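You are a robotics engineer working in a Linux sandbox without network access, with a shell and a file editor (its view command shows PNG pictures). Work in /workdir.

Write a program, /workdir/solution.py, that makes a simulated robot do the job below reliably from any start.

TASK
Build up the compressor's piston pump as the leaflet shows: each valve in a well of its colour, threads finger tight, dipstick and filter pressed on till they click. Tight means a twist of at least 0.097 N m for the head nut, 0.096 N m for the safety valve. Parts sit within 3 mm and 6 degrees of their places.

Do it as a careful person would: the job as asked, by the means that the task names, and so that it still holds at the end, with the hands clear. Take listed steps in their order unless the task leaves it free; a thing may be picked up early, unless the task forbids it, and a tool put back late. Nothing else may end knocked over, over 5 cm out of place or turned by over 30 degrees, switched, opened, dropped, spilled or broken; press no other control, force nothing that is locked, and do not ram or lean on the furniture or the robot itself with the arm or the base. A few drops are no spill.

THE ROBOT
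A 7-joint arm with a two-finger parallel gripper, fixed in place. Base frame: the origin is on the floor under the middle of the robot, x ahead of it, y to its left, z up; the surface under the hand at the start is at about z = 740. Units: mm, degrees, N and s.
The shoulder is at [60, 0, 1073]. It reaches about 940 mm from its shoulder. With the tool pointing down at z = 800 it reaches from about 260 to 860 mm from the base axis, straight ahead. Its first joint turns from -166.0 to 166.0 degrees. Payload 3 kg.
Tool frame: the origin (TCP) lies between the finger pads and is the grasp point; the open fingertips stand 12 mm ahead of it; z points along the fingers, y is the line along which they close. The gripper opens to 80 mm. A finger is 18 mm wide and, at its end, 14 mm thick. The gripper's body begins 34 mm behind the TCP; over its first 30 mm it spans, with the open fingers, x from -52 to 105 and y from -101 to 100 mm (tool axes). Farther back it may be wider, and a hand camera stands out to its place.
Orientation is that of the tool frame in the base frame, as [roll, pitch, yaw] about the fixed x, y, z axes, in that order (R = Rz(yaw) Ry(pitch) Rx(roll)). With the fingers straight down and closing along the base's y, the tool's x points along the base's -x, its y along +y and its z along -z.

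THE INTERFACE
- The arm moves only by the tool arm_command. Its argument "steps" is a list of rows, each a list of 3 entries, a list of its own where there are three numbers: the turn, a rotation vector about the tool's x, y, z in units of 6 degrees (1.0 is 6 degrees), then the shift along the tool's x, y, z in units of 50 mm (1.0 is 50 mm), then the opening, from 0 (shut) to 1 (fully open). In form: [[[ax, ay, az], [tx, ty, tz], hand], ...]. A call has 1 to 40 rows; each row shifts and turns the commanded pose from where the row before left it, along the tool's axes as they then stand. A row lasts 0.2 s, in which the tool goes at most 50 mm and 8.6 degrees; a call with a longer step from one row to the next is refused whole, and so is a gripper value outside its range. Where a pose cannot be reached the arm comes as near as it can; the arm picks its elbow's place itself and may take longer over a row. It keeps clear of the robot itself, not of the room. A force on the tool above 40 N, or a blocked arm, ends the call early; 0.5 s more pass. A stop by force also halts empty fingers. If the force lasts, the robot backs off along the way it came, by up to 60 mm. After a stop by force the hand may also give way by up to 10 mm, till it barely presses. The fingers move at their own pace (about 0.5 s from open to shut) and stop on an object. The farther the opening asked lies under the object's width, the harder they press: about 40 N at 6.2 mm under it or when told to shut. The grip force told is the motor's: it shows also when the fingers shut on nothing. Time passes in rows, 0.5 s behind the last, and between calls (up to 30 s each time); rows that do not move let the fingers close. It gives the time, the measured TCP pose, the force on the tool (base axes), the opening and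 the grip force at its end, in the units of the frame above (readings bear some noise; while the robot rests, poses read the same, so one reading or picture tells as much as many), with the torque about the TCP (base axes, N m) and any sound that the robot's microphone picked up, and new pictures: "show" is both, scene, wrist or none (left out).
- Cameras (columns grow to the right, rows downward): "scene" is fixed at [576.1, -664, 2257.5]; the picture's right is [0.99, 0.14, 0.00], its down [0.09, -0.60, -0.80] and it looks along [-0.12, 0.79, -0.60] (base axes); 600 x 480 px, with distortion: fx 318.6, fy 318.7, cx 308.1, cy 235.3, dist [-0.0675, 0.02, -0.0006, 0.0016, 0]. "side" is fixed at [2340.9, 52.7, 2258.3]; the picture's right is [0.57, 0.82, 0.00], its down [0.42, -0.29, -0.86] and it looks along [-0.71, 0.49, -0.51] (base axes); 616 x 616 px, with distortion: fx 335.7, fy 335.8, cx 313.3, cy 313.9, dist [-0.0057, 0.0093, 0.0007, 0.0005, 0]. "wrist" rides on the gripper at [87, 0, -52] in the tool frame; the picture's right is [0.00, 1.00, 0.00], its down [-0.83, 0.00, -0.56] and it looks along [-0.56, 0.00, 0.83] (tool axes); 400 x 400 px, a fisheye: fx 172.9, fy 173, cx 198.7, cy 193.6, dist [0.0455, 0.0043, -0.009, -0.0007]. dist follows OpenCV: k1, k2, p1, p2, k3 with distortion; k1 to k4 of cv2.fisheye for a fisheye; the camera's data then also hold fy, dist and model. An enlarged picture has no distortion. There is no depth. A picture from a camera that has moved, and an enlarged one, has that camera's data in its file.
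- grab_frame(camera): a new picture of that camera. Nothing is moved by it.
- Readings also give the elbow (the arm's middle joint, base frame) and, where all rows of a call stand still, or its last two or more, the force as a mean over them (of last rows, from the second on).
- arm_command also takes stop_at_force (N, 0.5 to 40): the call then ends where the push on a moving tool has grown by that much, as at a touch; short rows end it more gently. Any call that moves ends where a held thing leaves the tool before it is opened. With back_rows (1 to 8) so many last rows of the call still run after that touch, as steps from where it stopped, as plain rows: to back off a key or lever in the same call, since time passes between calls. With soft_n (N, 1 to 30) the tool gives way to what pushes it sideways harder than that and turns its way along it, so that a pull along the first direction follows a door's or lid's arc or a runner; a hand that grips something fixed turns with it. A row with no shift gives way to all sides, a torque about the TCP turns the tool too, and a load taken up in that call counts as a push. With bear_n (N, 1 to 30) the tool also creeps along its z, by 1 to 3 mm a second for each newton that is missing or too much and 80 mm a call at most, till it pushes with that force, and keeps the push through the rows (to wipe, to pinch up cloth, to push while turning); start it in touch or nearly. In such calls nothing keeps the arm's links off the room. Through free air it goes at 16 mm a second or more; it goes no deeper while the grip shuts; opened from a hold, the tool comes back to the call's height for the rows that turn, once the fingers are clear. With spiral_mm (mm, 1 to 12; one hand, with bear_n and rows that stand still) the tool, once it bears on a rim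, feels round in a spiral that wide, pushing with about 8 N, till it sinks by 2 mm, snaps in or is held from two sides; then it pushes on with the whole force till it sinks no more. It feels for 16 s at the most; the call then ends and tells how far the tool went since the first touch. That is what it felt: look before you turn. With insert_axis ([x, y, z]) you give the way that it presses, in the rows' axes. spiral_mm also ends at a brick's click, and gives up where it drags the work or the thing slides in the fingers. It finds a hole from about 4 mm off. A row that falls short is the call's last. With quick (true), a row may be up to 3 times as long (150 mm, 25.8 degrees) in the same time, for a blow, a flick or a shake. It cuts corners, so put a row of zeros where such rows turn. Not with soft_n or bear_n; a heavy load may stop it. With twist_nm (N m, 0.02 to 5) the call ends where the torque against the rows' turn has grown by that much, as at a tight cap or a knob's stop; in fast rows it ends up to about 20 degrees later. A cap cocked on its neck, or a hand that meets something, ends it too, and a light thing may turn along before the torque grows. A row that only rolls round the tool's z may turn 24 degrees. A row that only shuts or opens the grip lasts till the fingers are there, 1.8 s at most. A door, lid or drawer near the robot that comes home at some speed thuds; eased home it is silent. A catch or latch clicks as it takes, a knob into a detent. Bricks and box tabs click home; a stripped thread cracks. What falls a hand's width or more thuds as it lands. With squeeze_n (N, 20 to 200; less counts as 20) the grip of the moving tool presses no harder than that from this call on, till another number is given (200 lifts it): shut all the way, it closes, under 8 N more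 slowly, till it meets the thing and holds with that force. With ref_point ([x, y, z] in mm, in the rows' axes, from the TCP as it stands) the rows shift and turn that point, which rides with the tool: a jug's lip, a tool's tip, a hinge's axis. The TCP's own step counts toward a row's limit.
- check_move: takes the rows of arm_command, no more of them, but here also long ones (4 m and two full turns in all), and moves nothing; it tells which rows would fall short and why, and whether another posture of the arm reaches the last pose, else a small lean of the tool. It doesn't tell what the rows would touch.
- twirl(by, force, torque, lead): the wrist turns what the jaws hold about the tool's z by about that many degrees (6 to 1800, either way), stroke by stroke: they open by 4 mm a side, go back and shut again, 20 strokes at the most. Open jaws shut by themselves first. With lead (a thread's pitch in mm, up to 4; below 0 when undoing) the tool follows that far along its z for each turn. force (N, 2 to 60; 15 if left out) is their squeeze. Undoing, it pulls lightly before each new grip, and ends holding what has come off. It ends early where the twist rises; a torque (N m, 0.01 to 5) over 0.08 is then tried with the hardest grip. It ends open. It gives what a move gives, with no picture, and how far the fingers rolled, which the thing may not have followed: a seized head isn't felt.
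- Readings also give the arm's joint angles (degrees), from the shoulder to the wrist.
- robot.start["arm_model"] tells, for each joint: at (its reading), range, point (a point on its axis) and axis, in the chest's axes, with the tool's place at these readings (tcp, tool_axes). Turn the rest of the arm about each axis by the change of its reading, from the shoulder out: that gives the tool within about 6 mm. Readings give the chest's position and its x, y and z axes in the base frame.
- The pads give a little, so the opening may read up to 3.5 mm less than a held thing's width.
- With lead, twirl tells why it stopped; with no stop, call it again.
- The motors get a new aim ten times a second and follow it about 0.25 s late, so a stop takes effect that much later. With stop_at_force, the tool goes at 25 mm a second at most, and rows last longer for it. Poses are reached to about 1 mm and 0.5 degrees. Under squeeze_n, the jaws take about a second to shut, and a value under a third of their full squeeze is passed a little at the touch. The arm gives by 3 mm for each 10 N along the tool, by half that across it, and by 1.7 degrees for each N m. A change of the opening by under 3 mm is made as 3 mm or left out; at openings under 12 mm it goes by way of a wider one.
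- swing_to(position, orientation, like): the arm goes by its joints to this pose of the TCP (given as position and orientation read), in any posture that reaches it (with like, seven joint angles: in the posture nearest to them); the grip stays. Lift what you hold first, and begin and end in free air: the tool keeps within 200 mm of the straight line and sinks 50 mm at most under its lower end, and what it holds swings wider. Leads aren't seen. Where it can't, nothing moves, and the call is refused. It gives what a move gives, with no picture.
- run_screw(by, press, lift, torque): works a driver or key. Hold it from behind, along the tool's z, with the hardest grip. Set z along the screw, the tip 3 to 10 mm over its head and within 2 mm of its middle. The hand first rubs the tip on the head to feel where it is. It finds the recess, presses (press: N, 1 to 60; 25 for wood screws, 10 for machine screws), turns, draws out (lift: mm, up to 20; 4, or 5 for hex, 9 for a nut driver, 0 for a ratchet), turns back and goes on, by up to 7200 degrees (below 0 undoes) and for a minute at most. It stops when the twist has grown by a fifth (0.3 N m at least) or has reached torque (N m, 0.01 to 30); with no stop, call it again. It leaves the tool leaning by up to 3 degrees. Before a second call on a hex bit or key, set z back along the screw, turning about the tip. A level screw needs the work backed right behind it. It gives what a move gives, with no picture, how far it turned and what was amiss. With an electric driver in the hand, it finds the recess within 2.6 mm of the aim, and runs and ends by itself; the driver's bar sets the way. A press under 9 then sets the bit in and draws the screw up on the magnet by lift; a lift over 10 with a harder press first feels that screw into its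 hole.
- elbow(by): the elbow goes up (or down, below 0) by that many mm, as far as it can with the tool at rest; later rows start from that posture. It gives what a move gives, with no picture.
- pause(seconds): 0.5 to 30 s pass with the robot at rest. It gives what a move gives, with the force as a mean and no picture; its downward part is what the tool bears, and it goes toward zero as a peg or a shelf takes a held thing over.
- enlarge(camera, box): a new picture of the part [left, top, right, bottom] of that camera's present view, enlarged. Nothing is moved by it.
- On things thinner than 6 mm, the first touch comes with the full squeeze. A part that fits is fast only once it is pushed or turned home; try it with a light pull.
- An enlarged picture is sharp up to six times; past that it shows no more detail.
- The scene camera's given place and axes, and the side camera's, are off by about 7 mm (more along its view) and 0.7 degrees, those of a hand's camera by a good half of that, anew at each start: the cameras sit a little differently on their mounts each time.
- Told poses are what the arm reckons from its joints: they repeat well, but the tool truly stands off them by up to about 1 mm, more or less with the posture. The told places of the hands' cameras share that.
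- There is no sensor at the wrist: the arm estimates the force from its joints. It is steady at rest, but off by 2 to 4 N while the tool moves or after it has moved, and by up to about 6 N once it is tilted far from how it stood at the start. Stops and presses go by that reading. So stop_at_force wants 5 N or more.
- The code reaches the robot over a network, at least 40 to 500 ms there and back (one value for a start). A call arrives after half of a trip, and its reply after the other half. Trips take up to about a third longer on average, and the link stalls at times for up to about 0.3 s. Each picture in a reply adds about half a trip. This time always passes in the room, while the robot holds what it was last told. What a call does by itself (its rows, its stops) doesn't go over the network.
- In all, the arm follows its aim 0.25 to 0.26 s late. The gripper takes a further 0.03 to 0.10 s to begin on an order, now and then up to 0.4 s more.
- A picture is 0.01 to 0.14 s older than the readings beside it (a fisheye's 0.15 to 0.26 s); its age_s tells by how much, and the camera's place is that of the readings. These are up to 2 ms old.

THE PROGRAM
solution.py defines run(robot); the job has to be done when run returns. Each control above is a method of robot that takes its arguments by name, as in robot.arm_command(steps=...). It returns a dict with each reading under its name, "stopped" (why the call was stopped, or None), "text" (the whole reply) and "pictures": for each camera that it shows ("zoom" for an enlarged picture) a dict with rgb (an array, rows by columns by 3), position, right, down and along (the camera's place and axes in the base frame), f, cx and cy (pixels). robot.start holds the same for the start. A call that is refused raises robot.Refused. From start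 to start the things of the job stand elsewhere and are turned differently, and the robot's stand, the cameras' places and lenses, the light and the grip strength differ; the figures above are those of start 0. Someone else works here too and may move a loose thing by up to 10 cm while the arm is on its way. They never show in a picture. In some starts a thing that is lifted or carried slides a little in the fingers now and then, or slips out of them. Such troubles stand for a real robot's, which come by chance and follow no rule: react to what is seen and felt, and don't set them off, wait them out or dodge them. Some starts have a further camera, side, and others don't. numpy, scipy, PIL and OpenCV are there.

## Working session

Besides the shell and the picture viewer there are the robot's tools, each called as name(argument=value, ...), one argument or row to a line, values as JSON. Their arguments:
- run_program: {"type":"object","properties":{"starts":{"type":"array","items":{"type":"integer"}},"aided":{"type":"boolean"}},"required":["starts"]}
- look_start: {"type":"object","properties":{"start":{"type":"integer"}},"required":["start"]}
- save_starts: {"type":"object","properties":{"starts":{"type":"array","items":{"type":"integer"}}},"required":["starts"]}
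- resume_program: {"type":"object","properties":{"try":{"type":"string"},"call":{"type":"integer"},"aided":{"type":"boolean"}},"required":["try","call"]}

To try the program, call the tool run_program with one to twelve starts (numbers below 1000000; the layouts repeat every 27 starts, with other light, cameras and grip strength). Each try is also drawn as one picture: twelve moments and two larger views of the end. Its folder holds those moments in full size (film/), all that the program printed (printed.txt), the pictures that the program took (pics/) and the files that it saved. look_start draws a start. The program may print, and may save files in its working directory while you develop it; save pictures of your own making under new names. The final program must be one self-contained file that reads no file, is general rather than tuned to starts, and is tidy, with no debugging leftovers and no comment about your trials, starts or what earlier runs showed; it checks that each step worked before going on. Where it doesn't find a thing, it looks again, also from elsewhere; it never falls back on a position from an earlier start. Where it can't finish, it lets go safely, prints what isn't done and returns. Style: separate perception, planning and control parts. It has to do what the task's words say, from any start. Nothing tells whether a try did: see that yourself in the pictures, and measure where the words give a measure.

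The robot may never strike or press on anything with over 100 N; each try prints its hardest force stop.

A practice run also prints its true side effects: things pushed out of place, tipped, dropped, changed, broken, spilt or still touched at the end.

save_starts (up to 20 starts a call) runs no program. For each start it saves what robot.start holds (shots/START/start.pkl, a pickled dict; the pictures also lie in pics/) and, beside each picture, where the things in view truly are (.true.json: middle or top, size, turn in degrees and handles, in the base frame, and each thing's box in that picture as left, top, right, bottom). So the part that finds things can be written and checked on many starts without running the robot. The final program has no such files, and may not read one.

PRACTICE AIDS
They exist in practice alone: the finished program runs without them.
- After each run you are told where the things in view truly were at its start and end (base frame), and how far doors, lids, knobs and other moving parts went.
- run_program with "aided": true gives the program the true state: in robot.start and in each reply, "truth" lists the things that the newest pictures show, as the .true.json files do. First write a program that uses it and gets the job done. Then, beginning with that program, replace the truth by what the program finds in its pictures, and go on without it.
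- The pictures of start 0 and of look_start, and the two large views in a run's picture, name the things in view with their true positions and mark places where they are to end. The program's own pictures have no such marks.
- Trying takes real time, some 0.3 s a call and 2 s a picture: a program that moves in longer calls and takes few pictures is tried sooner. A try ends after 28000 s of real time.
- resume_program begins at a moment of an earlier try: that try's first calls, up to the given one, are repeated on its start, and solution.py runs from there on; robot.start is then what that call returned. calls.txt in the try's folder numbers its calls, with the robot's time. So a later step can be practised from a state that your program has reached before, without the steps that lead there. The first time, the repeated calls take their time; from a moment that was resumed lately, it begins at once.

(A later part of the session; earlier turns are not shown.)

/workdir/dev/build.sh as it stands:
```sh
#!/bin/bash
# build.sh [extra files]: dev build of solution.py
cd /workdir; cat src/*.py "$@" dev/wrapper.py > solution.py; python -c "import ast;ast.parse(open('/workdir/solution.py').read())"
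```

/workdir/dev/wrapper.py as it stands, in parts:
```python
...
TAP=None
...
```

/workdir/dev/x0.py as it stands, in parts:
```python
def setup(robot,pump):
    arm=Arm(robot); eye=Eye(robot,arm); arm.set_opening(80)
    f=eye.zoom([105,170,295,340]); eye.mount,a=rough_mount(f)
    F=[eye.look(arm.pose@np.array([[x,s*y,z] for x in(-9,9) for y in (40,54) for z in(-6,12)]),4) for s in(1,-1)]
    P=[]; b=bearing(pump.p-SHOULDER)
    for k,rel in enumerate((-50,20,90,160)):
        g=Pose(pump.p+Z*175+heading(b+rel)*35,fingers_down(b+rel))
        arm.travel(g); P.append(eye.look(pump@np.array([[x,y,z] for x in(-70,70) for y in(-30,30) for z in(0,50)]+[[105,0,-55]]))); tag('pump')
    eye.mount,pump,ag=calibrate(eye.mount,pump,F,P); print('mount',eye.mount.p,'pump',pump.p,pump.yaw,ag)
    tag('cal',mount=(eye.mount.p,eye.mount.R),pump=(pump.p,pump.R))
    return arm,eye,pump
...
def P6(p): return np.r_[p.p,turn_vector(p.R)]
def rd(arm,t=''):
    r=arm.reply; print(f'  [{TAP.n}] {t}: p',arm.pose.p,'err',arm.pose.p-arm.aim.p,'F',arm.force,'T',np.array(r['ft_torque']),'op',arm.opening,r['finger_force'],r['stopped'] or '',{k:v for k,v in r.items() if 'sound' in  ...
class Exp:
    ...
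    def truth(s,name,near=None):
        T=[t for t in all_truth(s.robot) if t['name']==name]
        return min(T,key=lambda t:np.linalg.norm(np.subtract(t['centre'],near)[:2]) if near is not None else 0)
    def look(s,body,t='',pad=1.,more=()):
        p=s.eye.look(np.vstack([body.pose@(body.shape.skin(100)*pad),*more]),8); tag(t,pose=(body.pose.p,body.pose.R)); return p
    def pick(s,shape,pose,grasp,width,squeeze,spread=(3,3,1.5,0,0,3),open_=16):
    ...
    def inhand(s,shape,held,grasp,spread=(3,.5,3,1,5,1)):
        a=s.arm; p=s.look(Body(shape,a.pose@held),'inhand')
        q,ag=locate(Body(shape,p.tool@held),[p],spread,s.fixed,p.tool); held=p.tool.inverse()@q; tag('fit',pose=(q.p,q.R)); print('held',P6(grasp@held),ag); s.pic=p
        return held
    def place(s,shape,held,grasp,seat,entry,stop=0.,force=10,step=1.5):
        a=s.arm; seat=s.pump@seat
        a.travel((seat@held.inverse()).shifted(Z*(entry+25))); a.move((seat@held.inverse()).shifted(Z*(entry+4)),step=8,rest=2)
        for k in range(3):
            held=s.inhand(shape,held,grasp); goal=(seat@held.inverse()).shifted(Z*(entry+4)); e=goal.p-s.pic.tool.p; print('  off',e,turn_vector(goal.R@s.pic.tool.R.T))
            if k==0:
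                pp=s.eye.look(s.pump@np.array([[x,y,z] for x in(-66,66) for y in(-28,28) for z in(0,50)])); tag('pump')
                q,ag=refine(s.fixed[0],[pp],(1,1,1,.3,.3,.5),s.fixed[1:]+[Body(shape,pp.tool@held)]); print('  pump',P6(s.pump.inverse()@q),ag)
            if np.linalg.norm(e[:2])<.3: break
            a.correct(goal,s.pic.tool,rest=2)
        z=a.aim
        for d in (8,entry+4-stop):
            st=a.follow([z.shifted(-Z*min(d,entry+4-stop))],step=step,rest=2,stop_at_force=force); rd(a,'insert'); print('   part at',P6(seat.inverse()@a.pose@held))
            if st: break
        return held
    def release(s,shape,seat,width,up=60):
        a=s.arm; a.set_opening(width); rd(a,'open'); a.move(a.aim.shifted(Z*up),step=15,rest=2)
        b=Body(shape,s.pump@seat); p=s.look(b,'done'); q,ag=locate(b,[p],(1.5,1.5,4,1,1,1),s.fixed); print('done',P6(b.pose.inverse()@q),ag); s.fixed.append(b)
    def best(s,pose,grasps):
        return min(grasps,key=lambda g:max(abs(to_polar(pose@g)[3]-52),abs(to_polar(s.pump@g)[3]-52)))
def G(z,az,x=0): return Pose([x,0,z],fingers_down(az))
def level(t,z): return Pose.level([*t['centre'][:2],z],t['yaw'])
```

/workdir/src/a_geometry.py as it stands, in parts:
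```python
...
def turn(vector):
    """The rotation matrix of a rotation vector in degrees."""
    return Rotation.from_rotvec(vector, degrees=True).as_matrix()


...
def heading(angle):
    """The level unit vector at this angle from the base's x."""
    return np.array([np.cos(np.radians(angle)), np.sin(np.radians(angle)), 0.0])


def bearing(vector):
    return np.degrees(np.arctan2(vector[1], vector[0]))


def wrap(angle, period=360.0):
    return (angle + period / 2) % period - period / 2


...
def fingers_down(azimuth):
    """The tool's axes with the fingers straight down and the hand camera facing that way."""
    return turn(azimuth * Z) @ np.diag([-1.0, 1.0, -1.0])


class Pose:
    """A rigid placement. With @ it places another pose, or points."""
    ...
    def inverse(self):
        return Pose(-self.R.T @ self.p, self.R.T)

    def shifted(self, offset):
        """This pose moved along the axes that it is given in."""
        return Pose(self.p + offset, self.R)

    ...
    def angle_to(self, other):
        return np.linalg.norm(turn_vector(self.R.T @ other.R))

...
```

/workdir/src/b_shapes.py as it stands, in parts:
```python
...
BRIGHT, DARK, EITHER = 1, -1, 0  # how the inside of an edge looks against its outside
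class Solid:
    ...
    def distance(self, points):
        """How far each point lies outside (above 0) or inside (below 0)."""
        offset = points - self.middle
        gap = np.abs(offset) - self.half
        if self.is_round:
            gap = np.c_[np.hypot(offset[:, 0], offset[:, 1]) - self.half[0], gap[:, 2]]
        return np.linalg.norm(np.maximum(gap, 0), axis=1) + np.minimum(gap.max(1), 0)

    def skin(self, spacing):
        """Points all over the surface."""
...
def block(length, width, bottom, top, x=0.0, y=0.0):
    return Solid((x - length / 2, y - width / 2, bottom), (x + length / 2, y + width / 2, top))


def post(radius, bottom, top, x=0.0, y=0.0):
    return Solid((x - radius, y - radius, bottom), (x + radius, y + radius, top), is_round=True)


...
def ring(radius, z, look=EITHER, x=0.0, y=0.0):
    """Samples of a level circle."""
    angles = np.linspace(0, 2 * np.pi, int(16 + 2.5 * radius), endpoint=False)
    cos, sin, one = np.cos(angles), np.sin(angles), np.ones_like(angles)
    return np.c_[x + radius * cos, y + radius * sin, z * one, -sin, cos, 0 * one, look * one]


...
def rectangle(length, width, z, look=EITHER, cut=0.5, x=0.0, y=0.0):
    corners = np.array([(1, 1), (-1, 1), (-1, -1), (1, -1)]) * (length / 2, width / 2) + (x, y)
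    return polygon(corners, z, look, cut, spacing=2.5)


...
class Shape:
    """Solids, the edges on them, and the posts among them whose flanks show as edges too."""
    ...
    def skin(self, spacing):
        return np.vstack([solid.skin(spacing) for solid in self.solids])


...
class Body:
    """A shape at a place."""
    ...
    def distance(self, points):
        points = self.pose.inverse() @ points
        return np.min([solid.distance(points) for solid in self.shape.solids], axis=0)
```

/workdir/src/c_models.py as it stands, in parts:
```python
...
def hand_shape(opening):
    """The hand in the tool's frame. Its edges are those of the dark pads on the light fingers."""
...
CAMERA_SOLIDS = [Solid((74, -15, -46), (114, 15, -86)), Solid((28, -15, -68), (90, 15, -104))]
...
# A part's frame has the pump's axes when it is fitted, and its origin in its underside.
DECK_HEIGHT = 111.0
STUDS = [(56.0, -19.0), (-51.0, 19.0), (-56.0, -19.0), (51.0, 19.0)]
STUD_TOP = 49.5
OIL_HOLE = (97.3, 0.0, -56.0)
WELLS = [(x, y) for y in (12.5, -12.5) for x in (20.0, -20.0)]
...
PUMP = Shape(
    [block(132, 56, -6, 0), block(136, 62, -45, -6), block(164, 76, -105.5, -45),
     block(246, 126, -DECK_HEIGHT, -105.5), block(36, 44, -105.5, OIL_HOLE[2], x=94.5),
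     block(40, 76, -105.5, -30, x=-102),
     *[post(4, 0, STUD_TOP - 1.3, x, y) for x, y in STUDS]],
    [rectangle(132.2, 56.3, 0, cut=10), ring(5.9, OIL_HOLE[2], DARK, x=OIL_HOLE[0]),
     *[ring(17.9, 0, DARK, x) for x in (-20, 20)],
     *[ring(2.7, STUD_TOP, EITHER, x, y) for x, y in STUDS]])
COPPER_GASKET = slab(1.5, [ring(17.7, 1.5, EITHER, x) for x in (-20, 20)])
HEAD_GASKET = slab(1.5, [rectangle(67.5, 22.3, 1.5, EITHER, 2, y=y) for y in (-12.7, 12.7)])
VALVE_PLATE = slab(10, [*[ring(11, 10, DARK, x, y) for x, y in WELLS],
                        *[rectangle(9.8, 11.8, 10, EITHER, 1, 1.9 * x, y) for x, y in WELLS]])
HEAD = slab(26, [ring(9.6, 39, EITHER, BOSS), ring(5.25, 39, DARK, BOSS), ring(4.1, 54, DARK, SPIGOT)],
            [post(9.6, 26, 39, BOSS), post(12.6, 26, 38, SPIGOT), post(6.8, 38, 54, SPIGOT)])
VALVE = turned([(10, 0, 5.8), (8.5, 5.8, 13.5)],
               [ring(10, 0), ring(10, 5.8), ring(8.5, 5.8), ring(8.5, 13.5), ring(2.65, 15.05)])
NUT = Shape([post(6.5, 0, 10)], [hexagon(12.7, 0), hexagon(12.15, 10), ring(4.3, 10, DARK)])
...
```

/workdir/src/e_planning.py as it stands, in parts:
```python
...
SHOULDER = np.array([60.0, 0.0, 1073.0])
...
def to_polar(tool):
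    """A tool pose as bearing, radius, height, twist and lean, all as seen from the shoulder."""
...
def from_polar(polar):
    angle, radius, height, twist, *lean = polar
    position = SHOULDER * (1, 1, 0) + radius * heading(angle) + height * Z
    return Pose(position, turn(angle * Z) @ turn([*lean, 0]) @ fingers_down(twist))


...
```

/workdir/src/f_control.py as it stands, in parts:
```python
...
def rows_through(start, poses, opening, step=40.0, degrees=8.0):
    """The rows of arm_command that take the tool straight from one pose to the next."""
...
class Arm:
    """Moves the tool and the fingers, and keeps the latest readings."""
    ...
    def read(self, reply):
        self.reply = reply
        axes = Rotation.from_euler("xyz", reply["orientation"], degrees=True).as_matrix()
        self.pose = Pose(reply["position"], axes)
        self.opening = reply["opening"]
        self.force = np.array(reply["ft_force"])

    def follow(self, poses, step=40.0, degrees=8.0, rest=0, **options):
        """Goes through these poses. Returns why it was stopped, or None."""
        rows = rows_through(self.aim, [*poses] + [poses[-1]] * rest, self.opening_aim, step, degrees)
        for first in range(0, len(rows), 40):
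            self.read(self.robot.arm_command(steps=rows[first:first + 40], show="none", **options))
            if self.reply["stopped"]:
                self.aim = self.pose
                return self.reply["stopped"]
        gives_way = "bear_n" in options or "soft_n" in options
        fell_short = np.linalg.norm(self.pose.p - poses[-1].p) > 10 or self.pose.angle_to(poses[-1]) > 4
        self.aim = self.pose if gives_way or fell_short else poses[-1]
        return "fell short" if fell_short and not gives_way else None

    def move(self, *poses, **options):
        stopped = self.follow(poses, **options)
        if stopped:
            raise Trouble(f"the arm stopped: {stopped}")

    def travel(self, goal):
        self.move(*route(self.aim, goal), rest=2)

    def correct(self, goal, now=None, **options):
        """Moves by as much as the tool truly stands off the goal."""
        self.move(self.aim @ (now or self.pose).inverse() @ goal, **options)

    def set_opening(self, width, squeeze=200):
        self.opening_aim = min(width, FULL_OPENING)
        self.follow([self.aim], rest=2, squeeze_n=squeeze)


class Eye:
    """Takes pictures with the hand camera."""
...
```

View /workdir/view/a.png

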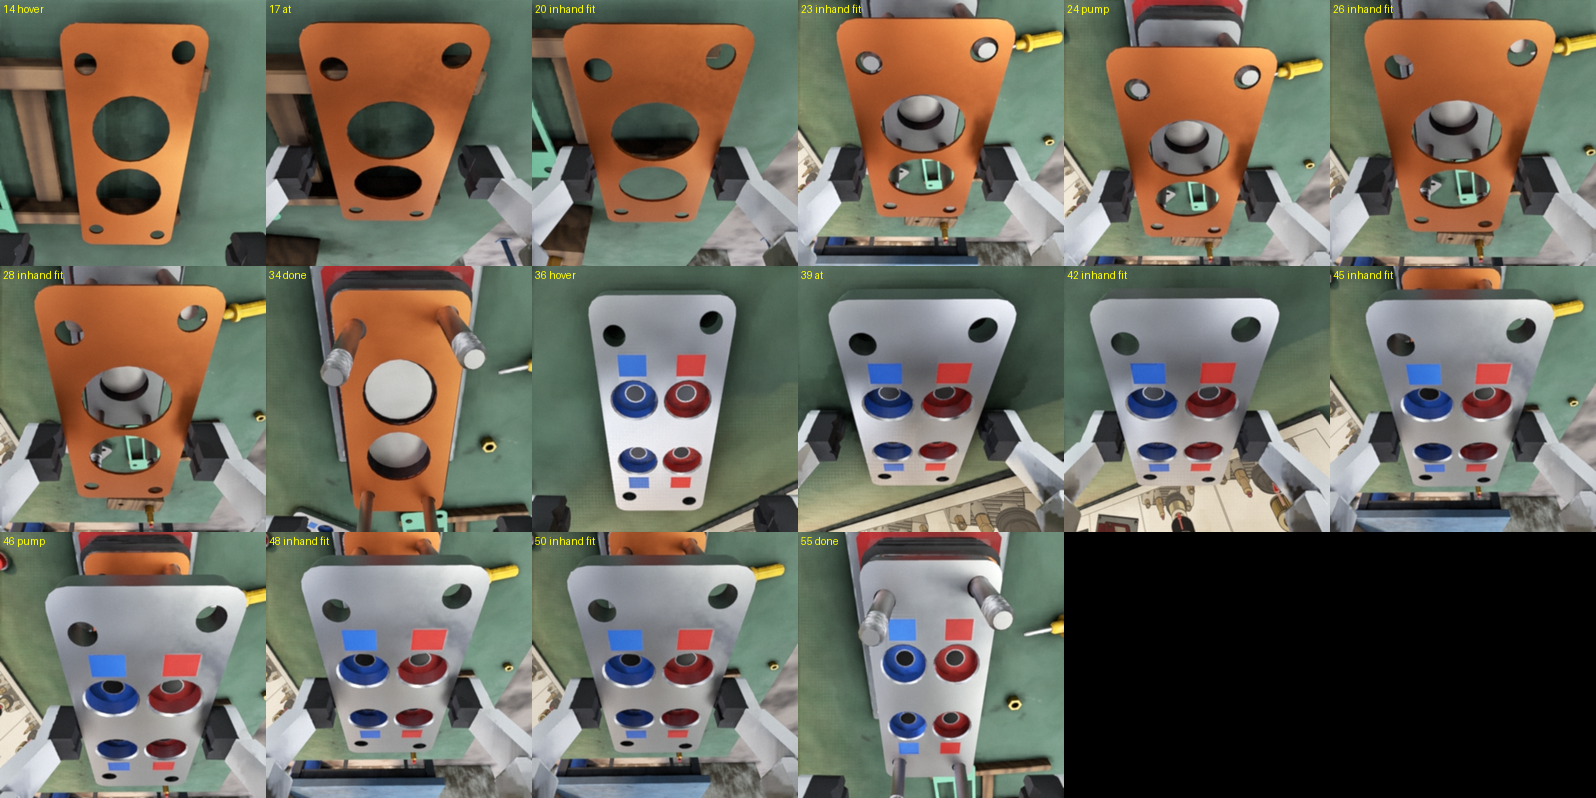

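```bash
cd /workdir; python - <<'E'
s=open('src/c_models.py').read()
s=s.replace("DECK_HEIGHT = 111.0","DECK_HEIGHT = 112.0").replace("STUD_TOP = 49.5","STUD_TOP = 48.8").replace("(97.3, 0.0, -56.0)","(97.3, 0.0, -56.7)")
s=s.replace("[block(132, 56, -6, 0), block(136","[block(132, 56, -6, -0.7), block(136").replace("rectangle(132.2, 56.3, 0, cut=10)","rectangle(132.2, 56.3, -0.7, cut=10)").replace("ring(17.9, 0, DARK, x)","ring(17.9, -0.7, DARK, x)")
open('src/c_models.py','w').write(s)
E
cd dev; python - <<'E'
from lib import *
st=pickle.load(open('../shots/0/start.pkl','rb')); 
for j in st['arm_model']['joints'] if 'joints' in st['arm_model'] else st['arm_model'].items(): print(j)
print({k:v for k,v in st['arm_model'].items() if k!='joints'})
def clear(tool,op,bodies):
    h=hand_shape(op); pts=tool@Shape(h.solids+CAMERA_SOLIDS).skin(2.5)
    return min(b.distance(pts).min() for b in bodies)
B=[Body(PUMP,Pose())]
for depth in (6,):
  z0=11.5-depth
  for name,nb in (('first',[]),('nb x',[(-20,12.5)]),('nb y',[(20,-12.5)]),('all',WELLS[1:])):
    bs=B+[Body(VALVE,Pose([x,y,z0])) for x,y in nb]
    print(name,[(az,round(clear(Pose([20,12.5,12.5+12],fingers_down(az)),21,bs),1)) for az in range(0,360,15)])
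bs=[Body(Shape(PUMP.solids[:6]),Pose()),Body(HEAD,Pose([0,0,13]))]
for x,y in STUDS:
    o=[Body(Shape([post(7.5,39,49.5,a,b) for a,b in STUDS if (a,b)!=(x,y)]),Pose())]
    print((x,y),[(az,round(clear(Pose([x,y,40+12],fingers_down(az)),23,[Body(Shape(HEAD.solids[1:]),Pose([0,0,13]))]+o),1)) for az in range(0,180,15)])
E
```

```text
('at', [79.1, -3.65, 0.65, 115.53, 0.03, 68.11, 79.74])
('range', [[-164.0, 164.0], [-99.0, 99.0], [-164.0, 164.0], [6.0, 174.0], [-164.0, 164.0], [-33.0, 179.0], [-209.0, 119.0]])
('point', [[60.0, 0.0, 0.0], [60.0, 0.0, 0.0], [56.2, -19.8, 315.4], [70.8, 61.3, 320.6], [139.8, 442.2, 254.1], [139.8, 442.2, 254.1], [155.5, 528.8, 147.1]])
('axis', [[0.0, 0.0, 1.0], [-0.982, 0.1891, 0.0], [-0.012, -0.0626, 0.998], [-0.984, 0.178, -0.0007], [0.1654, 0.9131, -0.3726], [-0.984, 0.1782, -0.0003], [0.0003, 0.0003, -1.0]])
('slides', [False, False, False, False, False, False, False])
('tcp', [155.5, 528.8, 47.1])
('tool_axes', [[-1.0, 0.0, -0.0003], [0.0, 1.0, 0.0003], [0.0003, 0.0003, -1.0]])
{'at': [79.1, -3.65, 0.65, 115.53, 0.03, 68.11, 79.74], 'range': [[-164.0, 164.0], [-99.0, 99.0], [-164.0, 164.0], [6.0, 174.0], [-164.0, 164.0], [-33.0, 179.0], [-209.0, 119.0]], 'point': [[60.0, 0.0, 0.0], [60.0, 0.0, 0.0], [56.2, -19.8, 315.4], [70.8, 61.3, 320.6], [139.8, 442.2, 254.1], [139.8, 442.2, 254.1], [155.5, 528.8, 147.1]], 'axis': [[0.0, 0.0, 1.0], [-0.982, 0.1891, 0.0], [-0.012, -0.0626, 0.998], [-0.984, 0.178, -0.0007], [0.1654, 0.9131, -0.3726], [-0.984, 0.1782, -0.0003], [0.0003, 0.0003, -1.0]], 'slides': [False, False, False, False, False, False, False], 'tcp': [155.5, 528.8, 47.1], 'tool_axes': [[-1.0, 0.0, -0.0003], [0.0, 1.0, 0.0003], [0.0003, 0.0003, -1.0]]}
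first [(0, np.float64(12.5)), (15, np.float64(11.1)), (30, np.float64(6.1)), (45, np.float64(7.2)), (60, np.float64(6.5)), (75, np.float64(-0.0)), (90, np.float64(-2.9)), (105, np.float64(-3.4)), (120, np.float64(-3.6)), (135, np.float64(2.9)), (150, np.float64(9.2)), (165, np.float64(11.5)), (180, np.float64(12.5)), (195, np.float64(11.1)), (210, np.float64(6.1)), (225, np.float64(7.2)), (240, np.float64(6.5)), (255, np.float64(-0.0)), (270, np.float64(-2.9)), (285, np.float64(-3.4)), (300, np.float64(-3.6)), (315, np.float64(2.9)), (330, np.float64(9.2)), (345, np.float64(11.5))]
nb x [(0, np.float64(12.5)), (15, np.float64(11.1)), (30, np.float64(6.1)), (45, np.float64(7.2)), (60, np.float64(5.1)), (75, np.float64(-0.0)), (90, np.float64(-2.9)), (105, np.float64(-3.4)), (120, np.float64(-3.6)), (135, np.float64(2.9)), (150, np.float64(9.2)), (165, np.float64(11.5)), (180, np.float64(12.5)), (195, np.float64(11.1)), (210, np.float64(6.1)), (225, np.float64(7.2)), (240, np.float64(5.1)), (255, np.float64(-0.0)), (270, np.float64(-2.9)), (285, np.float64(-3.4)), (300, np.float64(-3.6)), (315, np.float64(2.9)), (330, np.float64(9.2)), (345, np.float64(11.5))]
nb y [(0, np.float64(-3.4)), (15, np.float64(-3.4)), (30, np.float64(-3.4)), (45, np.float64(0.2)), (60, np.float64(2.9)), (75, np.float64(-0.0)), (90, np.float64(-2.9)), (105, np.float64(-3.4)), (120, np.float64(-3.6)), (135, np.float64(0.2)), (150, np.float64(-3.4)), (165, np.float64(-3.4)), (180, np.float64(-3.4)), (195, np.float64(-3.4)), (210, np.float64(-3.4)), (225, np.float64(0.2)), (240, np.float64(2.9)), (255, np.float64(-0.0)), (270, np.float64(-2.9)), (285, np.float64(-3.4)), (300, np.float64(-3.6)), (315, np.float64(0.2)), (330, np.float64(-3.4)), (345, np.float64(-3.4))]
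all [(0, np.float64(-3.4)), (15, np.float64(-3.4)), (30, np.float64(-3.4)), (45, np.float64(0.2)), (60, np.float64(2.9)), (75, np.float64(-0.0)), (90, np.float64(-2.9)), (105, np.float64(-3.4)), (120, np.float64(-3.6)), (135, np.float64(0.2)), (150, np.float64(-3.4)), (165, np.float64(-3.4)), (180, np.float64(-3.4)), (195, np.float64(-3.4)), (210, np.float64(-3.4)), (225, np.float64(0.2)), (240, np.float64(2.9)), (255, np.float64(-0.0)), (270, np.float64(-2.9)), (285, np.float64(-3.4)), (300, np.float64(-3.6)), (315, np.float64(0.2)), (330, np.float64(-3.4)), (345, np.float64(-3.4))]
(56.0, -19.0) [(0, np.float64(5.0)), (15, np.float64(5.0)), (30, np.float64(1.9)), (45, np.float64(1.0)), (60, np.float64(2.1)), (75, np.float64(0.8)), (90, np.float64(2.3)), (105, np.float64(8.0)), (120, np.float64(13.9)), (135, np.float64(13.9)), (150, np.float64(7.6)), (165, np.float64(3.9))]
(-51.0, 19.0) [(0, np.float64(5.0)), (15, np.float64(3.9)), (30, np.float64(-0.1)), (45, np.float64(-1.5)), (60, np.float64(-0.2)), (75, np.float64(-1.5)), (90, np.float64(-0.1)), (105, np.float64(5.4)), (120, np.float64(11.4)), (135, np.float64(7.7)), (150, np.float64(3.9)), (165, np.float64(5.0))]
(-56.0, -19.0) [(0, np.float64(5.0)), (15, np.float64(3.9)), (30, np.float64(7.6)), (45, np.float64(13.9)), (60, np.float64(13.9)), (75, np.float64(7.6)), (90, np.float64(1.7)), (105, np.float64(0.0)), (120, np.float64(0.0)), (135, np.float64(0.0)), (150, np.float64(3.9)), (165, np.float64(5.0))]
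(51.0, 19.0) [(0, np.float64(5.0)), (15, np.float64(5.0)), (30, np.float64(3.9)), (45, np.float64(7.7)), (60, np.float64(11.4)), (75, np.float64(6.7)), (90, np.float64(0.5)), (105, np.float64(-3.6)), (120, np.float64(-2.2)), (135, np.float64(-2.5)), (150, np.float64(-3.0)), (165, np.float64(2.6))]
```

```bash
cd /workdir; python - <<'E'
s=open('src/f_control.py').read()
i=s.index('        gives_way ='); j=s.index('    def move(')
s=s[:i]+'''        miss, twist = np.linalg.norm(self.pose.p - poses[-1].p), self.pose.angle_to(poses[-1])
        pressing = any(option in options for option in ("bear_n", "soft_n", "stop_at_force"))
        gave_way = "bear_n" in options or "soft_n" in options
        lost = rest and not pressing and (miss > 2.2 or twist > 1.2)
        self.aim = self.pose if gave_way or lost or miss > 12 or twist > 5 else poses[-1]
        return "it fell short" if not gave_way and (miss > 12 or twist > 5) else None

'''+s[j:]
s=s.replace('''    def correct(self, goal, now=None, **options):
        """Moves by as much as the tool truly stands off the goal."""
        self.move(self.aim @ (now or self.pose).inverse() @ goal, **options)
''','''    def aim_for(self, goal, now=None):
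        """The aim that brings the tool to the goal, given by how much it stands off its aim now."""
        now = now or self.pose
        return Pose(goal.p + self.aim.p - now.p, self.aim.R @ now.R.T @ goal.R)
''')
open('src/f_control.py','w').write(s)
s=open('dev/x0.py').read()
i=s.index('    def place('); j=s.index('    def release(')
s=s[:i]+'''    def align(s,shape,held,grasp,seat,entry,spread=(3,.5,6,1,5,1)):
        a=s.arm; seat=s.pump@seat
        a.travel((seat@held.inverse()).shifted(Z*(entry+45))); a.move((seat@held.inverse()).shifted(Z*(entry+24)),step=8,rest=2)
        for k,h in enumerate((12,4,None)):
            held=s.inhand(shape,held,grasp,spread if k==0 else np.array(spread)/3); goal=seat@held.inverse(); print('  off',P6(seat.inverse()@s.pic.tool@held)-[0,0,entry,0,0,0])
            if h: a.move(a.aim_for(goal.shifted(Z*(entry+h)),s.pic.tool),step=4,rest=2)
        return held,a.aim_for(goal,s.pic.tool)
    def place(s,shape,held,grasp,seat,entry,stop=0.,force=10,step=1.5,**kw):
        a=s.arm; held,goal=s.align(shape,held,grasp,seat,entry,**kw); seat=s.pump@seat
        for h in (max(stop,entry-3),stop):
            st=a.follow([goal.shifted(Z*h)],step=step,rest=2,stop_at_force=force); rd(a,'insert'); print('   part at',P6(seat.inverse()@a.pose@held))
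            if st: break
        return held
'''+s[j:]
s=s.replace("def release(s,shape,seat,width,up=60):","def release(s,shape,seat,width,up=60,spread=(1.5,1.5,4,1,1,1)):").replace("[p],(1.5,1.5,4,1,1,1),s.fixed)","[p],spread,s.fixed)")
s=s.replace("arm=Arm(robot); eye=Eye(robot,arm); arm.set_opening(80)","""arm=Arm(robot); eye=Eye(robot,arm)
    b=bearing(arm.pose.p-SHOULDER); g=from_polar([b,560,1080,0,0,0])
    arm.read(robot.swing_to(position=g.p.tolist(),orientation=Rotation.from_matrix(g.R).as_euler('xyz',degrees=True).tolist(),like=[b,10,0,100,0,70,0])); arm.aim=arm.pose; print(arm.reply['joint angles'])
    arm.set_opening(80)""")
s=s.replace("def G(z,az,x=0)","""    def round_pick(s,name,shape,near,z,az_seat,width,squeeze,period=0,spread=(3,3,1.5,0,0,0),foot=740,**kw):
        t=s.truth(name,near); pose=level(t,foot); b=bearing(pose.p-SHOULDER)
        azs=np.arange(-180,180,5.) if not period else np.arange(0,360,period)+t['yaw']
        def cost(az):
            h=hand_shape(width+16); pts=Pose(pose.p+Z*z,fingers_down(az))@Shape(h.solids+CAMERA_SOLIDS).skin(8)
            return abs(wrap(az-b-40))/20-min(15,min(f.distance(pts).min() for f in s.fixed))
        az=min(azs,key=cost)
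        az_seat=min(az_seat,key=lambda a:abs(to_polar(s.pump@G(0,a))[3]-52))
        pose=Pose.level(pose.p,az-az_seat); g=G(z,az_seat)
        return s.pick(shape,pose,g,width,squeeze,spread,**kw),g
def G(z,az,x=0)""")
open('dev/x0.py','w').write(s)
E
cat > dev/x2.py <<'E'
def upto_head(robot):
    x=Exp(robot,Pose.level([494.4,495.7,852],-45))
    pose=level(x.truth('copper gasket'),754); g=x.best(pose,[G(3,0),G(3,180)])
    held=x.pick(COPPER_GASKET,pose,g,56,20)
    x.place(COPPER_GASKET,held,g,Pose(),49,stop=5,step=3); x.release(COPPER_GASKET,Pose(),64)
    pose=level(x.truth('valve plate'),740); g=x.best(pose,[G(14,0),G(14,180)])
    held=x.pick(VALVE_PLATE,pose,g,56,40)
    x.place(VALVE_PLATE,held,g,Pose([0,0,1.5]),47.5,stop=0,step=3); x.release(VALVE_PLATE,Pose([0,0,1.5]),64)
    for name,near,(wx,wy) in (('intake valve',(664,322),WELLS[0]),('intake valve',(763,190),WELLS[1]),('delivery valve',(483,334),WELLS[2]),('delivery valve',(624,569),WELLS[3])):
        print('---',name); az=57*np.sign(wx*wy)
        held,g=x.round_pick(name,VALVE,near,7.5+12,(az,az+180),17,40)
        seat=Pose([wx,wy,5.5])
        x.place(VALVE,held,g,seat,6,stop=-2,step=1,force=8,spread=(3,.5,6,1,5,0)); x.release(VALVE,seat,21,spread=(1.5,1.5,4,0,0,0))
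    print('--- mint')
    pose=level(x.truth('head gasket'),754); g=x.best(pose,[G(3,0),G(3,180)])
    held=x.pick(HEAD_GASKET,pose,g,56,20); seat=Pose([0,0,11.5])
    x.place(HEAD_GASKET,held,g,seat,37.5,stop=1,step=3); x.release(HEAD_GASKET,seat,64)
    print('--- head')
    pose=level(x.truth('cylinder head'),740); g=x.best(pose,[G(26,0),G(26,180)])
    held=x.pick(HEAD,pose,g,56,60); seat=Pose([0,0,13])
    x.place(HEAD,held,g,seat,36,stop=-1,step=3); x.release(HEAD,seat,64)
    return x
def run(robot):
    x=upto_head(robot); a=x.arm; b=bearing(x.pump.p-SHOULDER)
    for rel in (-45,45,135,0):
        a.travel(Pose(x.pump.p+Z*(150 if rel else 110)+heading(b+rel)*(20 if rel else -30),fingers_down(b+rel))); x.look(x.fixed[-1],'headview')
    print('--- nut')
    held,g=x.round_pick('head nut',NUT,(435,303),13.5,(120,300),13,40,period=60,spread=(3,3,1.5,0,0,8))
    seat=Pose([56,-19,39])
    x.place(NUT,held,g,seat,10,stop=3,step=.6,force=6,spread=(3,.5,6,1,5,1))
    x.look(Body(NUT,a.pose@held),'nut on',2)
    for k in range(3):
        r=robot.twirl(by=1800 if k else 360,lead=1.25,torque=0.15); a.read(r); a.aim=a.pose; a.opening_aim=a.opening; print(TAP.n,r['text'])
        x.look(Body(NUT,x.pump@seat.shifted(Z*4)),'nut twirled',2)
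        print([t for t in TAP.last_truth if t['name']=='head nut' and t['centre'][2]>800])
E
dev/build.sh dev/x0.py dev/x2.py
```

```text
(no output)
```

run_program(
  starts=[2],
  aided=true,
)

```text
start 2: the program crashed; ended at 96 s after 53 calls; force stops 0; side effects: none; picture: runs/013_start2/film.png
truly, at the start (base frame, mm): copper gasket middle [223.0, 575.0, 755.0], turned -38.0 degrees; valve plate middle [371.0, 737.0, 745.0], turned -170.0 degrees; delivery valve middle [483.0, 334.0, 747.0], turned 142.0 degrees; intake valve middle [664.0, 322.0, 747.0], turned -16.0 degrees; intake valve middle [763.0, 190.0, 747.0], turned -151.0 degrees; head gasket middle [282.0, 650.0, 755.0], turned -38.0 degrees; cylinder head middle [793.0, 337.0, 767.0], turned 30.0 degrees; pleated element middle [679.0, 162.0, 751.0], turned 74.0 degrees; pump dipstick middle [403.0, 412.0, 750.0], turned -58.0 degrees; safety valve middle [149.0, 754.0, 793.0], turned -52.0 degrees; filter base middle [706.0, 425.0, 749.0], turned 143.0 degrees; filter cover middle [501.0, 216.0, 754.0], turned 163.0 degrees
truly, at the end (base frame, mm): copper gasket middle [495.0, 495.0, 853.0], turned -45.0 degrees; valve plate middle [495.0, 495.0, 859.0], turned -45.0 degrees; delivery valve middle [624.0, 569.0, 747.0], turned -125.0 degrees; delivery valve middle [483.0, 334.0, 747.0], turned 142.0 degrees; intake valve middle [664.0, 322.0, 747.0], turned -16.0 degrees; intake valve middle [763.0, 190.0, 747.0], turned -151.0 degrees; head gasket middle [282.0, 650.0, 755.0], turned -38.0 degrees; cylinder head middle [793.0, 337.0, 767.0], turned 30.0 degrees; pleated element middle [679.0, 162.0, 751.0], turned 74.0 degrees; head nut middle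 [357.0, 497.0, 745.0], turned 113.0 degrees; head nut middle [209.0, 469.0, 745.0], turned 46.0 degrees; head nut middle [435.0, 303.0, 745.0], turned 20.0 degrees; pump dipstick middle [403.0, 412.0, 750.0], turned -58.0 degrees; safety valve middle [149.0, 754.0, 793.0], turned -52.0 degrees; filter base middle [706.0, 425.0, 749.0], turned 143.0 degrees; filter cover middle [501.0, 216.0, 754.0], turned 163.0 degrees
28] F [-0.2  1.5  0.8] T [-0.19 -0.15  0.14] op 71.7 0.0  
at [370.91 736.89 740.19] -169.78659832240845 0.8783783783783784 in hand [-0.99 -0.79 -0.06 -0.01 -0.21  0.21]
  [39] shut: p [370.6 736.3 754.5] err [-0.14 -0.9   0.18] F [-0.6 -0.5  2.1] T [-0.15 -0.15  0.34] op 55.8 28.1  
  [40] lift: p [370.8 737.  783.5] err [ 0.06 -0.2  -0.82] F [-0.9  1.5 -5.2] T [-0.21 -0.23  0.05] op 55.8 28.3  
held [-0.98  0.01  0.02 -0.13 -0.31  0.22] 0.8806306306306306
held [-1.05 -0.   -0.1  -0.05 -0.28  0.16] 0.759009009009009
  off [-1.5  -0.89 23.77  0.11 -0.06 -0.09]
held [-1.04 -0.02 -0.1  -0.11 -0.26  0.18] 0.7792792792792793
  off [ 0.97  0.32 11.99  0.04 -0.03 -0.09]
held [-1.04  0.02 -0.13 -0.11 -0.28  0.16] 0.7792792792792793
  off [-0.43  0.2   3.75  0.06 -0.05 -0.08]
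  [49] insert: p [494.8 494.1 912.3] err [-1.46 -0.47 -0.17] F [ 1.   0.6 -2.8] T [-0.04 -0.11  0.14] op 55.8 28.3  
   part at [ 0.27 -0.95 44.67 -0.01 -0.08 -0.07]
  [50] insert: p [495.2 494.9 867.9] err [-1.06  0.33 -0.07] F [-1.1  1.3 -0.1] T [-0.13 -0.09  0.01] op 55.8 28.0  
   part at [-0.02 -0.1   0.27 -0.01 -0.08 -0.07]
  [51] open: p [495.3 494.7 867.9] err [-0.96  0.13 -0.07] F [-0.3  1.3  1.7] T [-0.23 -0.22  0.23] op 63.8 0.0  
done [ 0.04 -0.1   0.18 -0.1   0.13 -0.15] 0.6979695431472082
--- intake valve
cpu 2 s, 53 calls
Traceback (most recent call last):
  File "solution.py", line 806, in run
    try: _run(TAP)
         ~~~~^^^^^
  File "solution.py", line 762, in run
    x=upto_head(robot); a=x.arm; b=bearing(x.pump.p-SHOULDER)
  File "solution.py", line 749, in upto_head
    held,g=x.round_pick(name,VALVE,near,7.5+12,(az,az+180),17,40)
           ~~~~~~~~~~~~^^^^^^^^^^^^^^^^^^^^^^^^^^^^^^^^^^^^^^^^^^
  File "solution.py", line 728, in round_pick
    t=s.truth(name,near); pose=level(t,foot); b=bearing(pose.p-SHOULDER)
  File "solution.py", line 692, in truth
    return min(T,key=lambda t:np.linalg.norm(np.subtract(t['centre'],near)[:2]) if near is not None else 0)
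  File "solution.py", line 692, in <lambda>
    return min(T,key=lambda t:np.linalg.norm(np.subtract(t['centre'],near)[:2]) if near is not None else 0)
                                             ~~~~~~~~~~~^^^^^^^^^^^^^^^^^^
ValueError: operands could not be broadcast together with shapes (3,) (2,)
```

```bash
cd /workdir; cut -c1-200 runs/013_start2/printed.txt | grep -v "^held\|^hover"
```

```text
[84.1, 1.9, 13.7, 114.8, -0.4, 63.6, 0.4]
mount [ 83.5   -3.33 -46.09] pump [494.55 495.76 852.01] -45.06321922009972 [0.97 0.95 0.94 0.93 0.69 0.69]
  [17] down: p [221.7 575.4 757.6] err [-0.49  0.19  0.29] F [1.7 0.9 0.7] T [ 0.   -0.02  0.21] op 72.0 0.1  
at [222.35 575.18 754.48] -38.56144270799823 0.9709302325581395 in hand [ 0.68  0.06 -0.33 -0.3  -0.2  -0.18]
  [19] shut: p [221.7 575.5 757.7] err [-0.49  0.29  0.39] F [1.7 0.8 0.8] T [ 0.01 -0.02  0.21] op 55.7 16.6  
  [20] lift: p [221.9 575.6 787.7] err [-0.29  0.39  0.39] F [-0.4  1.2 -1.4] T [-0.18 -0.2   0.03] op 55.7 16.7  
  off [-0.16  0.33 23.37  0.19  0.02 -0.05]
  off [-0.53  0.19 11.8   0.16 -0.01 -0.09]
  off [ 1.13 -0.48  4.26 -0.17  0.44 -0.05]
  [29] insert: p [494.3 496.3 901.9] err [ 0.54 -0.16 -0.17] F [-0.7 -0.6  1.2] T [-0.07 -0.44  0.02] op 55.7 16.8  
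   part at [ 0.04  0.3  46.4  -0.39 -0.31  0.39]
  [30] insert: p [494.3 496.2 864.1] err [ 0.54 -0.26  3.03] F [-0.9 -2.1  4.9] T [0.02 0.   0.15] op 55.7 16.8  
   part at [ 0.1   0.21  8.6  -0.69 -0.11  0.49]
  [31] open: p [494.3 496.2 864. ] err [0. 0. 0.] F [ 0.6 -0.1 -0.3] T [ 0.13 -0.14  0.14] op 63.7 0.0  
done [-0.3   0.15  0.08 -0.17  0.2  -0.1 ] 0.8904109589041096
  [37] down: p [370.5 735.9 754.6] err [-0.24 -1.3   0.28] F [-0.2  1.5  0.8] T [-0.19 -0.15  0.14] op 71.7 0.0  
at [370.91 736.89 740.19] -169.78659832240845 0.8783783783783784 in hand [-0.99 -0.79 -0.06 -0.01 -0.21  0.21]
  [39] shut: p [370.6 736.3 754.5] err [-0.14 -0.9   0.18] F [-0.6 -0.5  2.1] T [-0.15 -0.15  0.34] op 55.8 28.1  
  [40] lift: p [370.8 737.  783.5] err [ 0.06 -0.2  -0.82] F [-0.9  1.5 -5.2] T [-0.21 -0.23  0.05] op 55.8 28.3  
  off [-1.5  -0.89 23.77  0.11 -0.06 -0.09]
  off [ 0.97  0.32 11.99  0.04 -0.03 -0.09]
  off [-0.43  0.2   3.75  0.06 -0.05 -0.08]
  [49] insert: p [494.8 494.1 912.3] err [-1.46 -0.47 -0.17] F [ 1.   0.6 -2.8] T [-0.04 -0.11  0.14] op 55.8 28.3  
   part at [ 0.27 -0.95 44.67 -0.01 -0.08 -0.07]
  [50] insert: p [495.2 494.9 867.9] err [-1.06  0.33 -0.07] F [-1.1  1.3 -0.1] T [-0.13 -0.09  0.01] op 55.8 28.0  
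   part at [-0.02 -0.1   0.27 -0.01 -0.08 -0.07]
  [51] open: p [495.3 494.7 867.9] err [-0.96  0.13 -0.07] F [-0.3  1.3  1.7] T [-0.23 -0.22  0.23] op 63.8 0.0  
done [ 0.04 -0.1   0.18 -0.1   0.13 -0.15] 0.6979695431472082
--- intake valve
cpu 2 s, 53 calls
Traceback (most recent call last):
  File "solution.py", line 806, in run
    try: _run(TAP)
         ~~~~^^^^^
  File "solution.py", line 762, in run
    x=upto_head(robot); a=x.arm; b=bearing(x.pump.p-SHOULDER)
  File "solution.py", line 749, in upto_head
    held,g=x.round_pick(name,VALVE,near,7.5+12,(az,az+180),17,40)
           ~~~~~~~~~~~~^^^^^^^^^^^^^^^^^^^^^^^^^^^^^^^^^^^^^^^^^^
  File "solution.py", line 728, in round_pick
    t=s.truth(name,near); pose=level(t,foot); b=bearing(pose.p-SHOULDER)
  File "solution.py", line 692, in truth
    return min(T,key=lambda t:np.linalg.norm(np.subtract(t['centre'],near)[:2]) if near is not None else 0)
  File "solution.py", line 692, in <lambda>
    return min(T,key=lambda t:np.linalg.norm(np.subtract(t['centre'],near)[:2]) if near is not None else 0)
                                             ~~~~~~~~~~~^^^^^^^^^^^^^^^^^^
ValueError: operands could not be broadcast together with shapes (3,) (2,) 
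```

```bash
cd /workdir; sed -i "s/np.subtract(t\['centre'\],near)\[:2\]/np.subtract(t['centre'][:2],near)/" dev/x0.py; cat > dev/x3.py <<'E'
def run(robot):
    a=Arm(robot)
    b=bearing(a.pose.p-SHOULDER); g=from_polar([b,560,1080,0,0,0])
    a.read(robot.swing_to(position=g.p.tolist(),orientation=Rotation.from_matrix(g.R).as_euler('xyz',degrees=True).tolist(),like=[b,10,0,100,0,70,0])); a.aim=a.pose
    g=from_polar([48,660,1050,90,0,0]); a.travel(g); F=turn(48*Z)
    def e(): return F.T@(a.pose.p-a.aim.p)
    def raw(goal,step=40,rest=2):
        a.read(robot.arm_command(steps=rows_through(a.aim,[goal]*(1+rest),80,step),show='none')); a.aim=goal; return e()
    def pr(t,L): print(t,' '.join('(%.1f %.1f %.1f)'%tuple(v) for v in L))
    pr('rest',[raw(a.aim,rest=3) for k in range(5)]); print(a.reply['joint angles'])
    for ax,n in ((0,'rad'),(1,'tan')):
        for d in (.3,-.3,1,-1):
            pr(f'{n} {d}',[raw(a.aim.shifted(F[:,ax]*d)) for k in range(5)])
    for step in (8,3,1):
        for k in range(2):
            raw(g); pr(f'down {step}',[raw(a.aim.shifted(-Z*8),step) for k in range(6)]); print(a.reply['joint angles'])
    raw(g); pr('down, wait',[raw(a.aim.shifted(-Z*(12 if k%3==0 else 0)),4,rest=2) for k in range(9)])
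E
dev/build.sh dev/x3.py
```

```text
(no output)
```

run_program(
  starts=[2],
)

```text
start 2: the program ran to its end; ended at 158 s after 99 calls; force stops 0; side effects: none; picture: runs/014_start2/film.png
truly, at the start (base frame, mm): copper gasket middle [223.0, 575.0, 755.0], turned -38.0 degrees; valve plate middle [371.0, 737.0, 745.0], turned -170.0 degrees; delivery valve middle [483.0, 334.0, 747.0], turned 142.0 degrees; intake valve middle [664.0, 322.0, 747.0], turned -16.0 degrees; intake valve middle [763.0, 190.0, 747.0], turned -151.0 degrees; head gasket middle [282.0, 650.0, 755.0], turned -38.0 degrees; cylinder head middle [793.0, 337.0, 767.0], turned 30.0 degrees; pleated element middle [679.0, 162.0, 751.0], turned 74.0 degrees; pump dipstick middle [403.0, 412.0, 750.0], turned -58.0 degrees; safety valve middle [149.0, 754.0, 793.0], turned -52.0 degrees; filter base middle [706.0, 425.0, 749.0], turned 143.0 degrees; filter cover middle [501.0, 216.0, 754.0], turned 163.0 degrees
truly, at the end (base frame, mm): copper gasket middle [223.0, 575.0, 755.0], turned -38.0 degrees; valve plate middle [371.0, 737.0, 745.0], turned -170.0 degrees; delivery valve middle [624.0, 569.0, 747.0], turned -125.0 degrees; delivery valve middle [483.0, 334.0, 747.0], turned 142.0 degrees; intake valve middle [664.0, 322.0, 747.0], turned -16.0 degrees; intake valve middle [763.0, 190.0, 747.0], turned -151.0 degrees; head gasket middle [282.0, 650.0, 755.0], turned -38.0 degrees; cylinder head middle [793.0, 337.0, 767.0], turned 30.0 degrees; pleated element middle [679.0, 162.0, 751.0], turned 74.0 degrees; head nut middle [357.0, 497.0, 745.0], turned 113.0 degrees; head nut middle [562.0, 155.0, 745.0], turned -84.0 degrees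; head nut middle [435.0, 303.0, 745.0], turned 20.0 degrees; pump dipstick middle [403.0, 412.0, 750.0], turned -58.0 degrees; safety valve middle [149.0, 754.0, 793.0], turned -52.0 degrees; filter base middle [706.0, 425.0, 749.0], turned 143.0 degrees; filter cover middle [501.0, 216.0, 754.0], turned 163.0 degrees
rest (1.1 0.8 0.4) (1.1 0.8 0.4) (1.1 0.8 0.4) (1.1 0.8 0.4) (1.1 0.8 0.4)
[50.2, 20.9, -2.6, 93.3, 1.2, 66.0, -90.7]
rad 0.3 (0.8 0.8 0.4) (0.5 0.8 0.4) (0.9 0.7 0.5) (0.6 0.7 0.5) (1.5 1.0 0.3)
rad -0.3 (1.8 1.0 0.4) (1.0 0.6 0.7) (1.3 0.6 0.6) (1.6 0.6 0.6) (0.9 0.4 0.5)
rad 1 (1.0 0.8 0.5) (1.4 0.1 0.3) (1.1 0.5 0.3) (1.2 1.0 0.4) (1.3 0.3 0.4)
rad -1 (0.8 1.1 0.5) (1.3 0.4 0.6) (1.2 0.2 0.4) (1.1 1.0 0.5) (1.0 0.4 0.3)
tan 0.3 (1.0 0.1 0.2) (0.8 1.1 0.4) (0.7 0.7 0.3) (1.8 0.6 0.4) (1.8 0.3 0.4)
tan -0.3 (1.8 0.6 0.4) (1.8 0.9 0.4) (1.8 1.2 0.4) (1.2 0.2 0.4) (1.2 0.7 0.3)
tan 1 (0.8 0.3 0.3) (1.1 0.7 0.3) (1.0 0.7 0.6) (1.5 1.0 0.5) (1.2 0.9 0.4)
tan -1 (1.5 0.9 0.4) (0.9 0.8 0.5) (1.3 0.7 0.6) (1.5 0.8 0.6) (0.8 0.8 0.3)
down 8 (1.0 0.7 0.3) (1.0 0.5 0.6) (1.1 0.6 0.6) (1.0 0.7 0.3) (1.2 0.6 0.7) (1.2 0.7 0.3)
[49.5, 23.2, -1.7, 97.0, 1.0, 60.0, -90.6]
down 8 (1.1 0.6 0.4) (1.1 0.9 0.8) (1.2 0.7 1.0) (1.2 0.6 0.5) (1.2 0.7 0.7) (1.4 0.7 0.2)
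[50.9, 23.1, -3.3, 97.1, 1.7, 59.7, -91.0]
down 3 (1.3 1.3 0.3) (1.3 0.7 0.6) (1.4 0.9 0.6) (1.6 0.8 0.4) (1.7 0.9 -0.3) (1.2 0.7 0.1)
[50.0, 23.1, -2.3, 97.2, 1.3, 59.7, -90.7]
down 3 (1.0 1.0 -0.1) (1.2 1.0 0.1) (1.2 1.0 0.1) (1.3 1.0 -0.3) (1.5 1.0 -0.6) (1.5 1.4 -1.0)
[49.2, 23.2, -1.3, 97.2, 0.8, 59.6, -90.4]
down 1 (1.4 0.7 -1.1) (1.3 0.8 -0.7) (1.9 0.6 -0.6) (1.5 0.9 -0.7) (1.7 0.6 -0.9) (1.6 0.7 -1.0)
[50.7, 23.2, -3.1, 97.1, 1.6, 59.6, -91.0]
down 1 (1.0 0.8 -0.3) (0.8 0.9 -0.9) (1.2 0.9 -0.4) (1.2 0.8 -0.4) (1.5 1.2 -0.5) (1.3 1.0 -0.5)
[49.9, 23.2, -2.1, 97.2, 1.2, 59.6, -90.7]
down, wait (1.3 1.1 -1.2) (1.3 1.2 -1.1) (1.3 1.2 -1.1) (1.4 0.7 -0.3) (1.3 0.8 -0.3) (1.3 0.8 -0.3) (1.5 0.6 -0.4) (1.5 0.6 -0.4) (1.5 0.6 -0.3)
cpu 0 s, 99 calls
```

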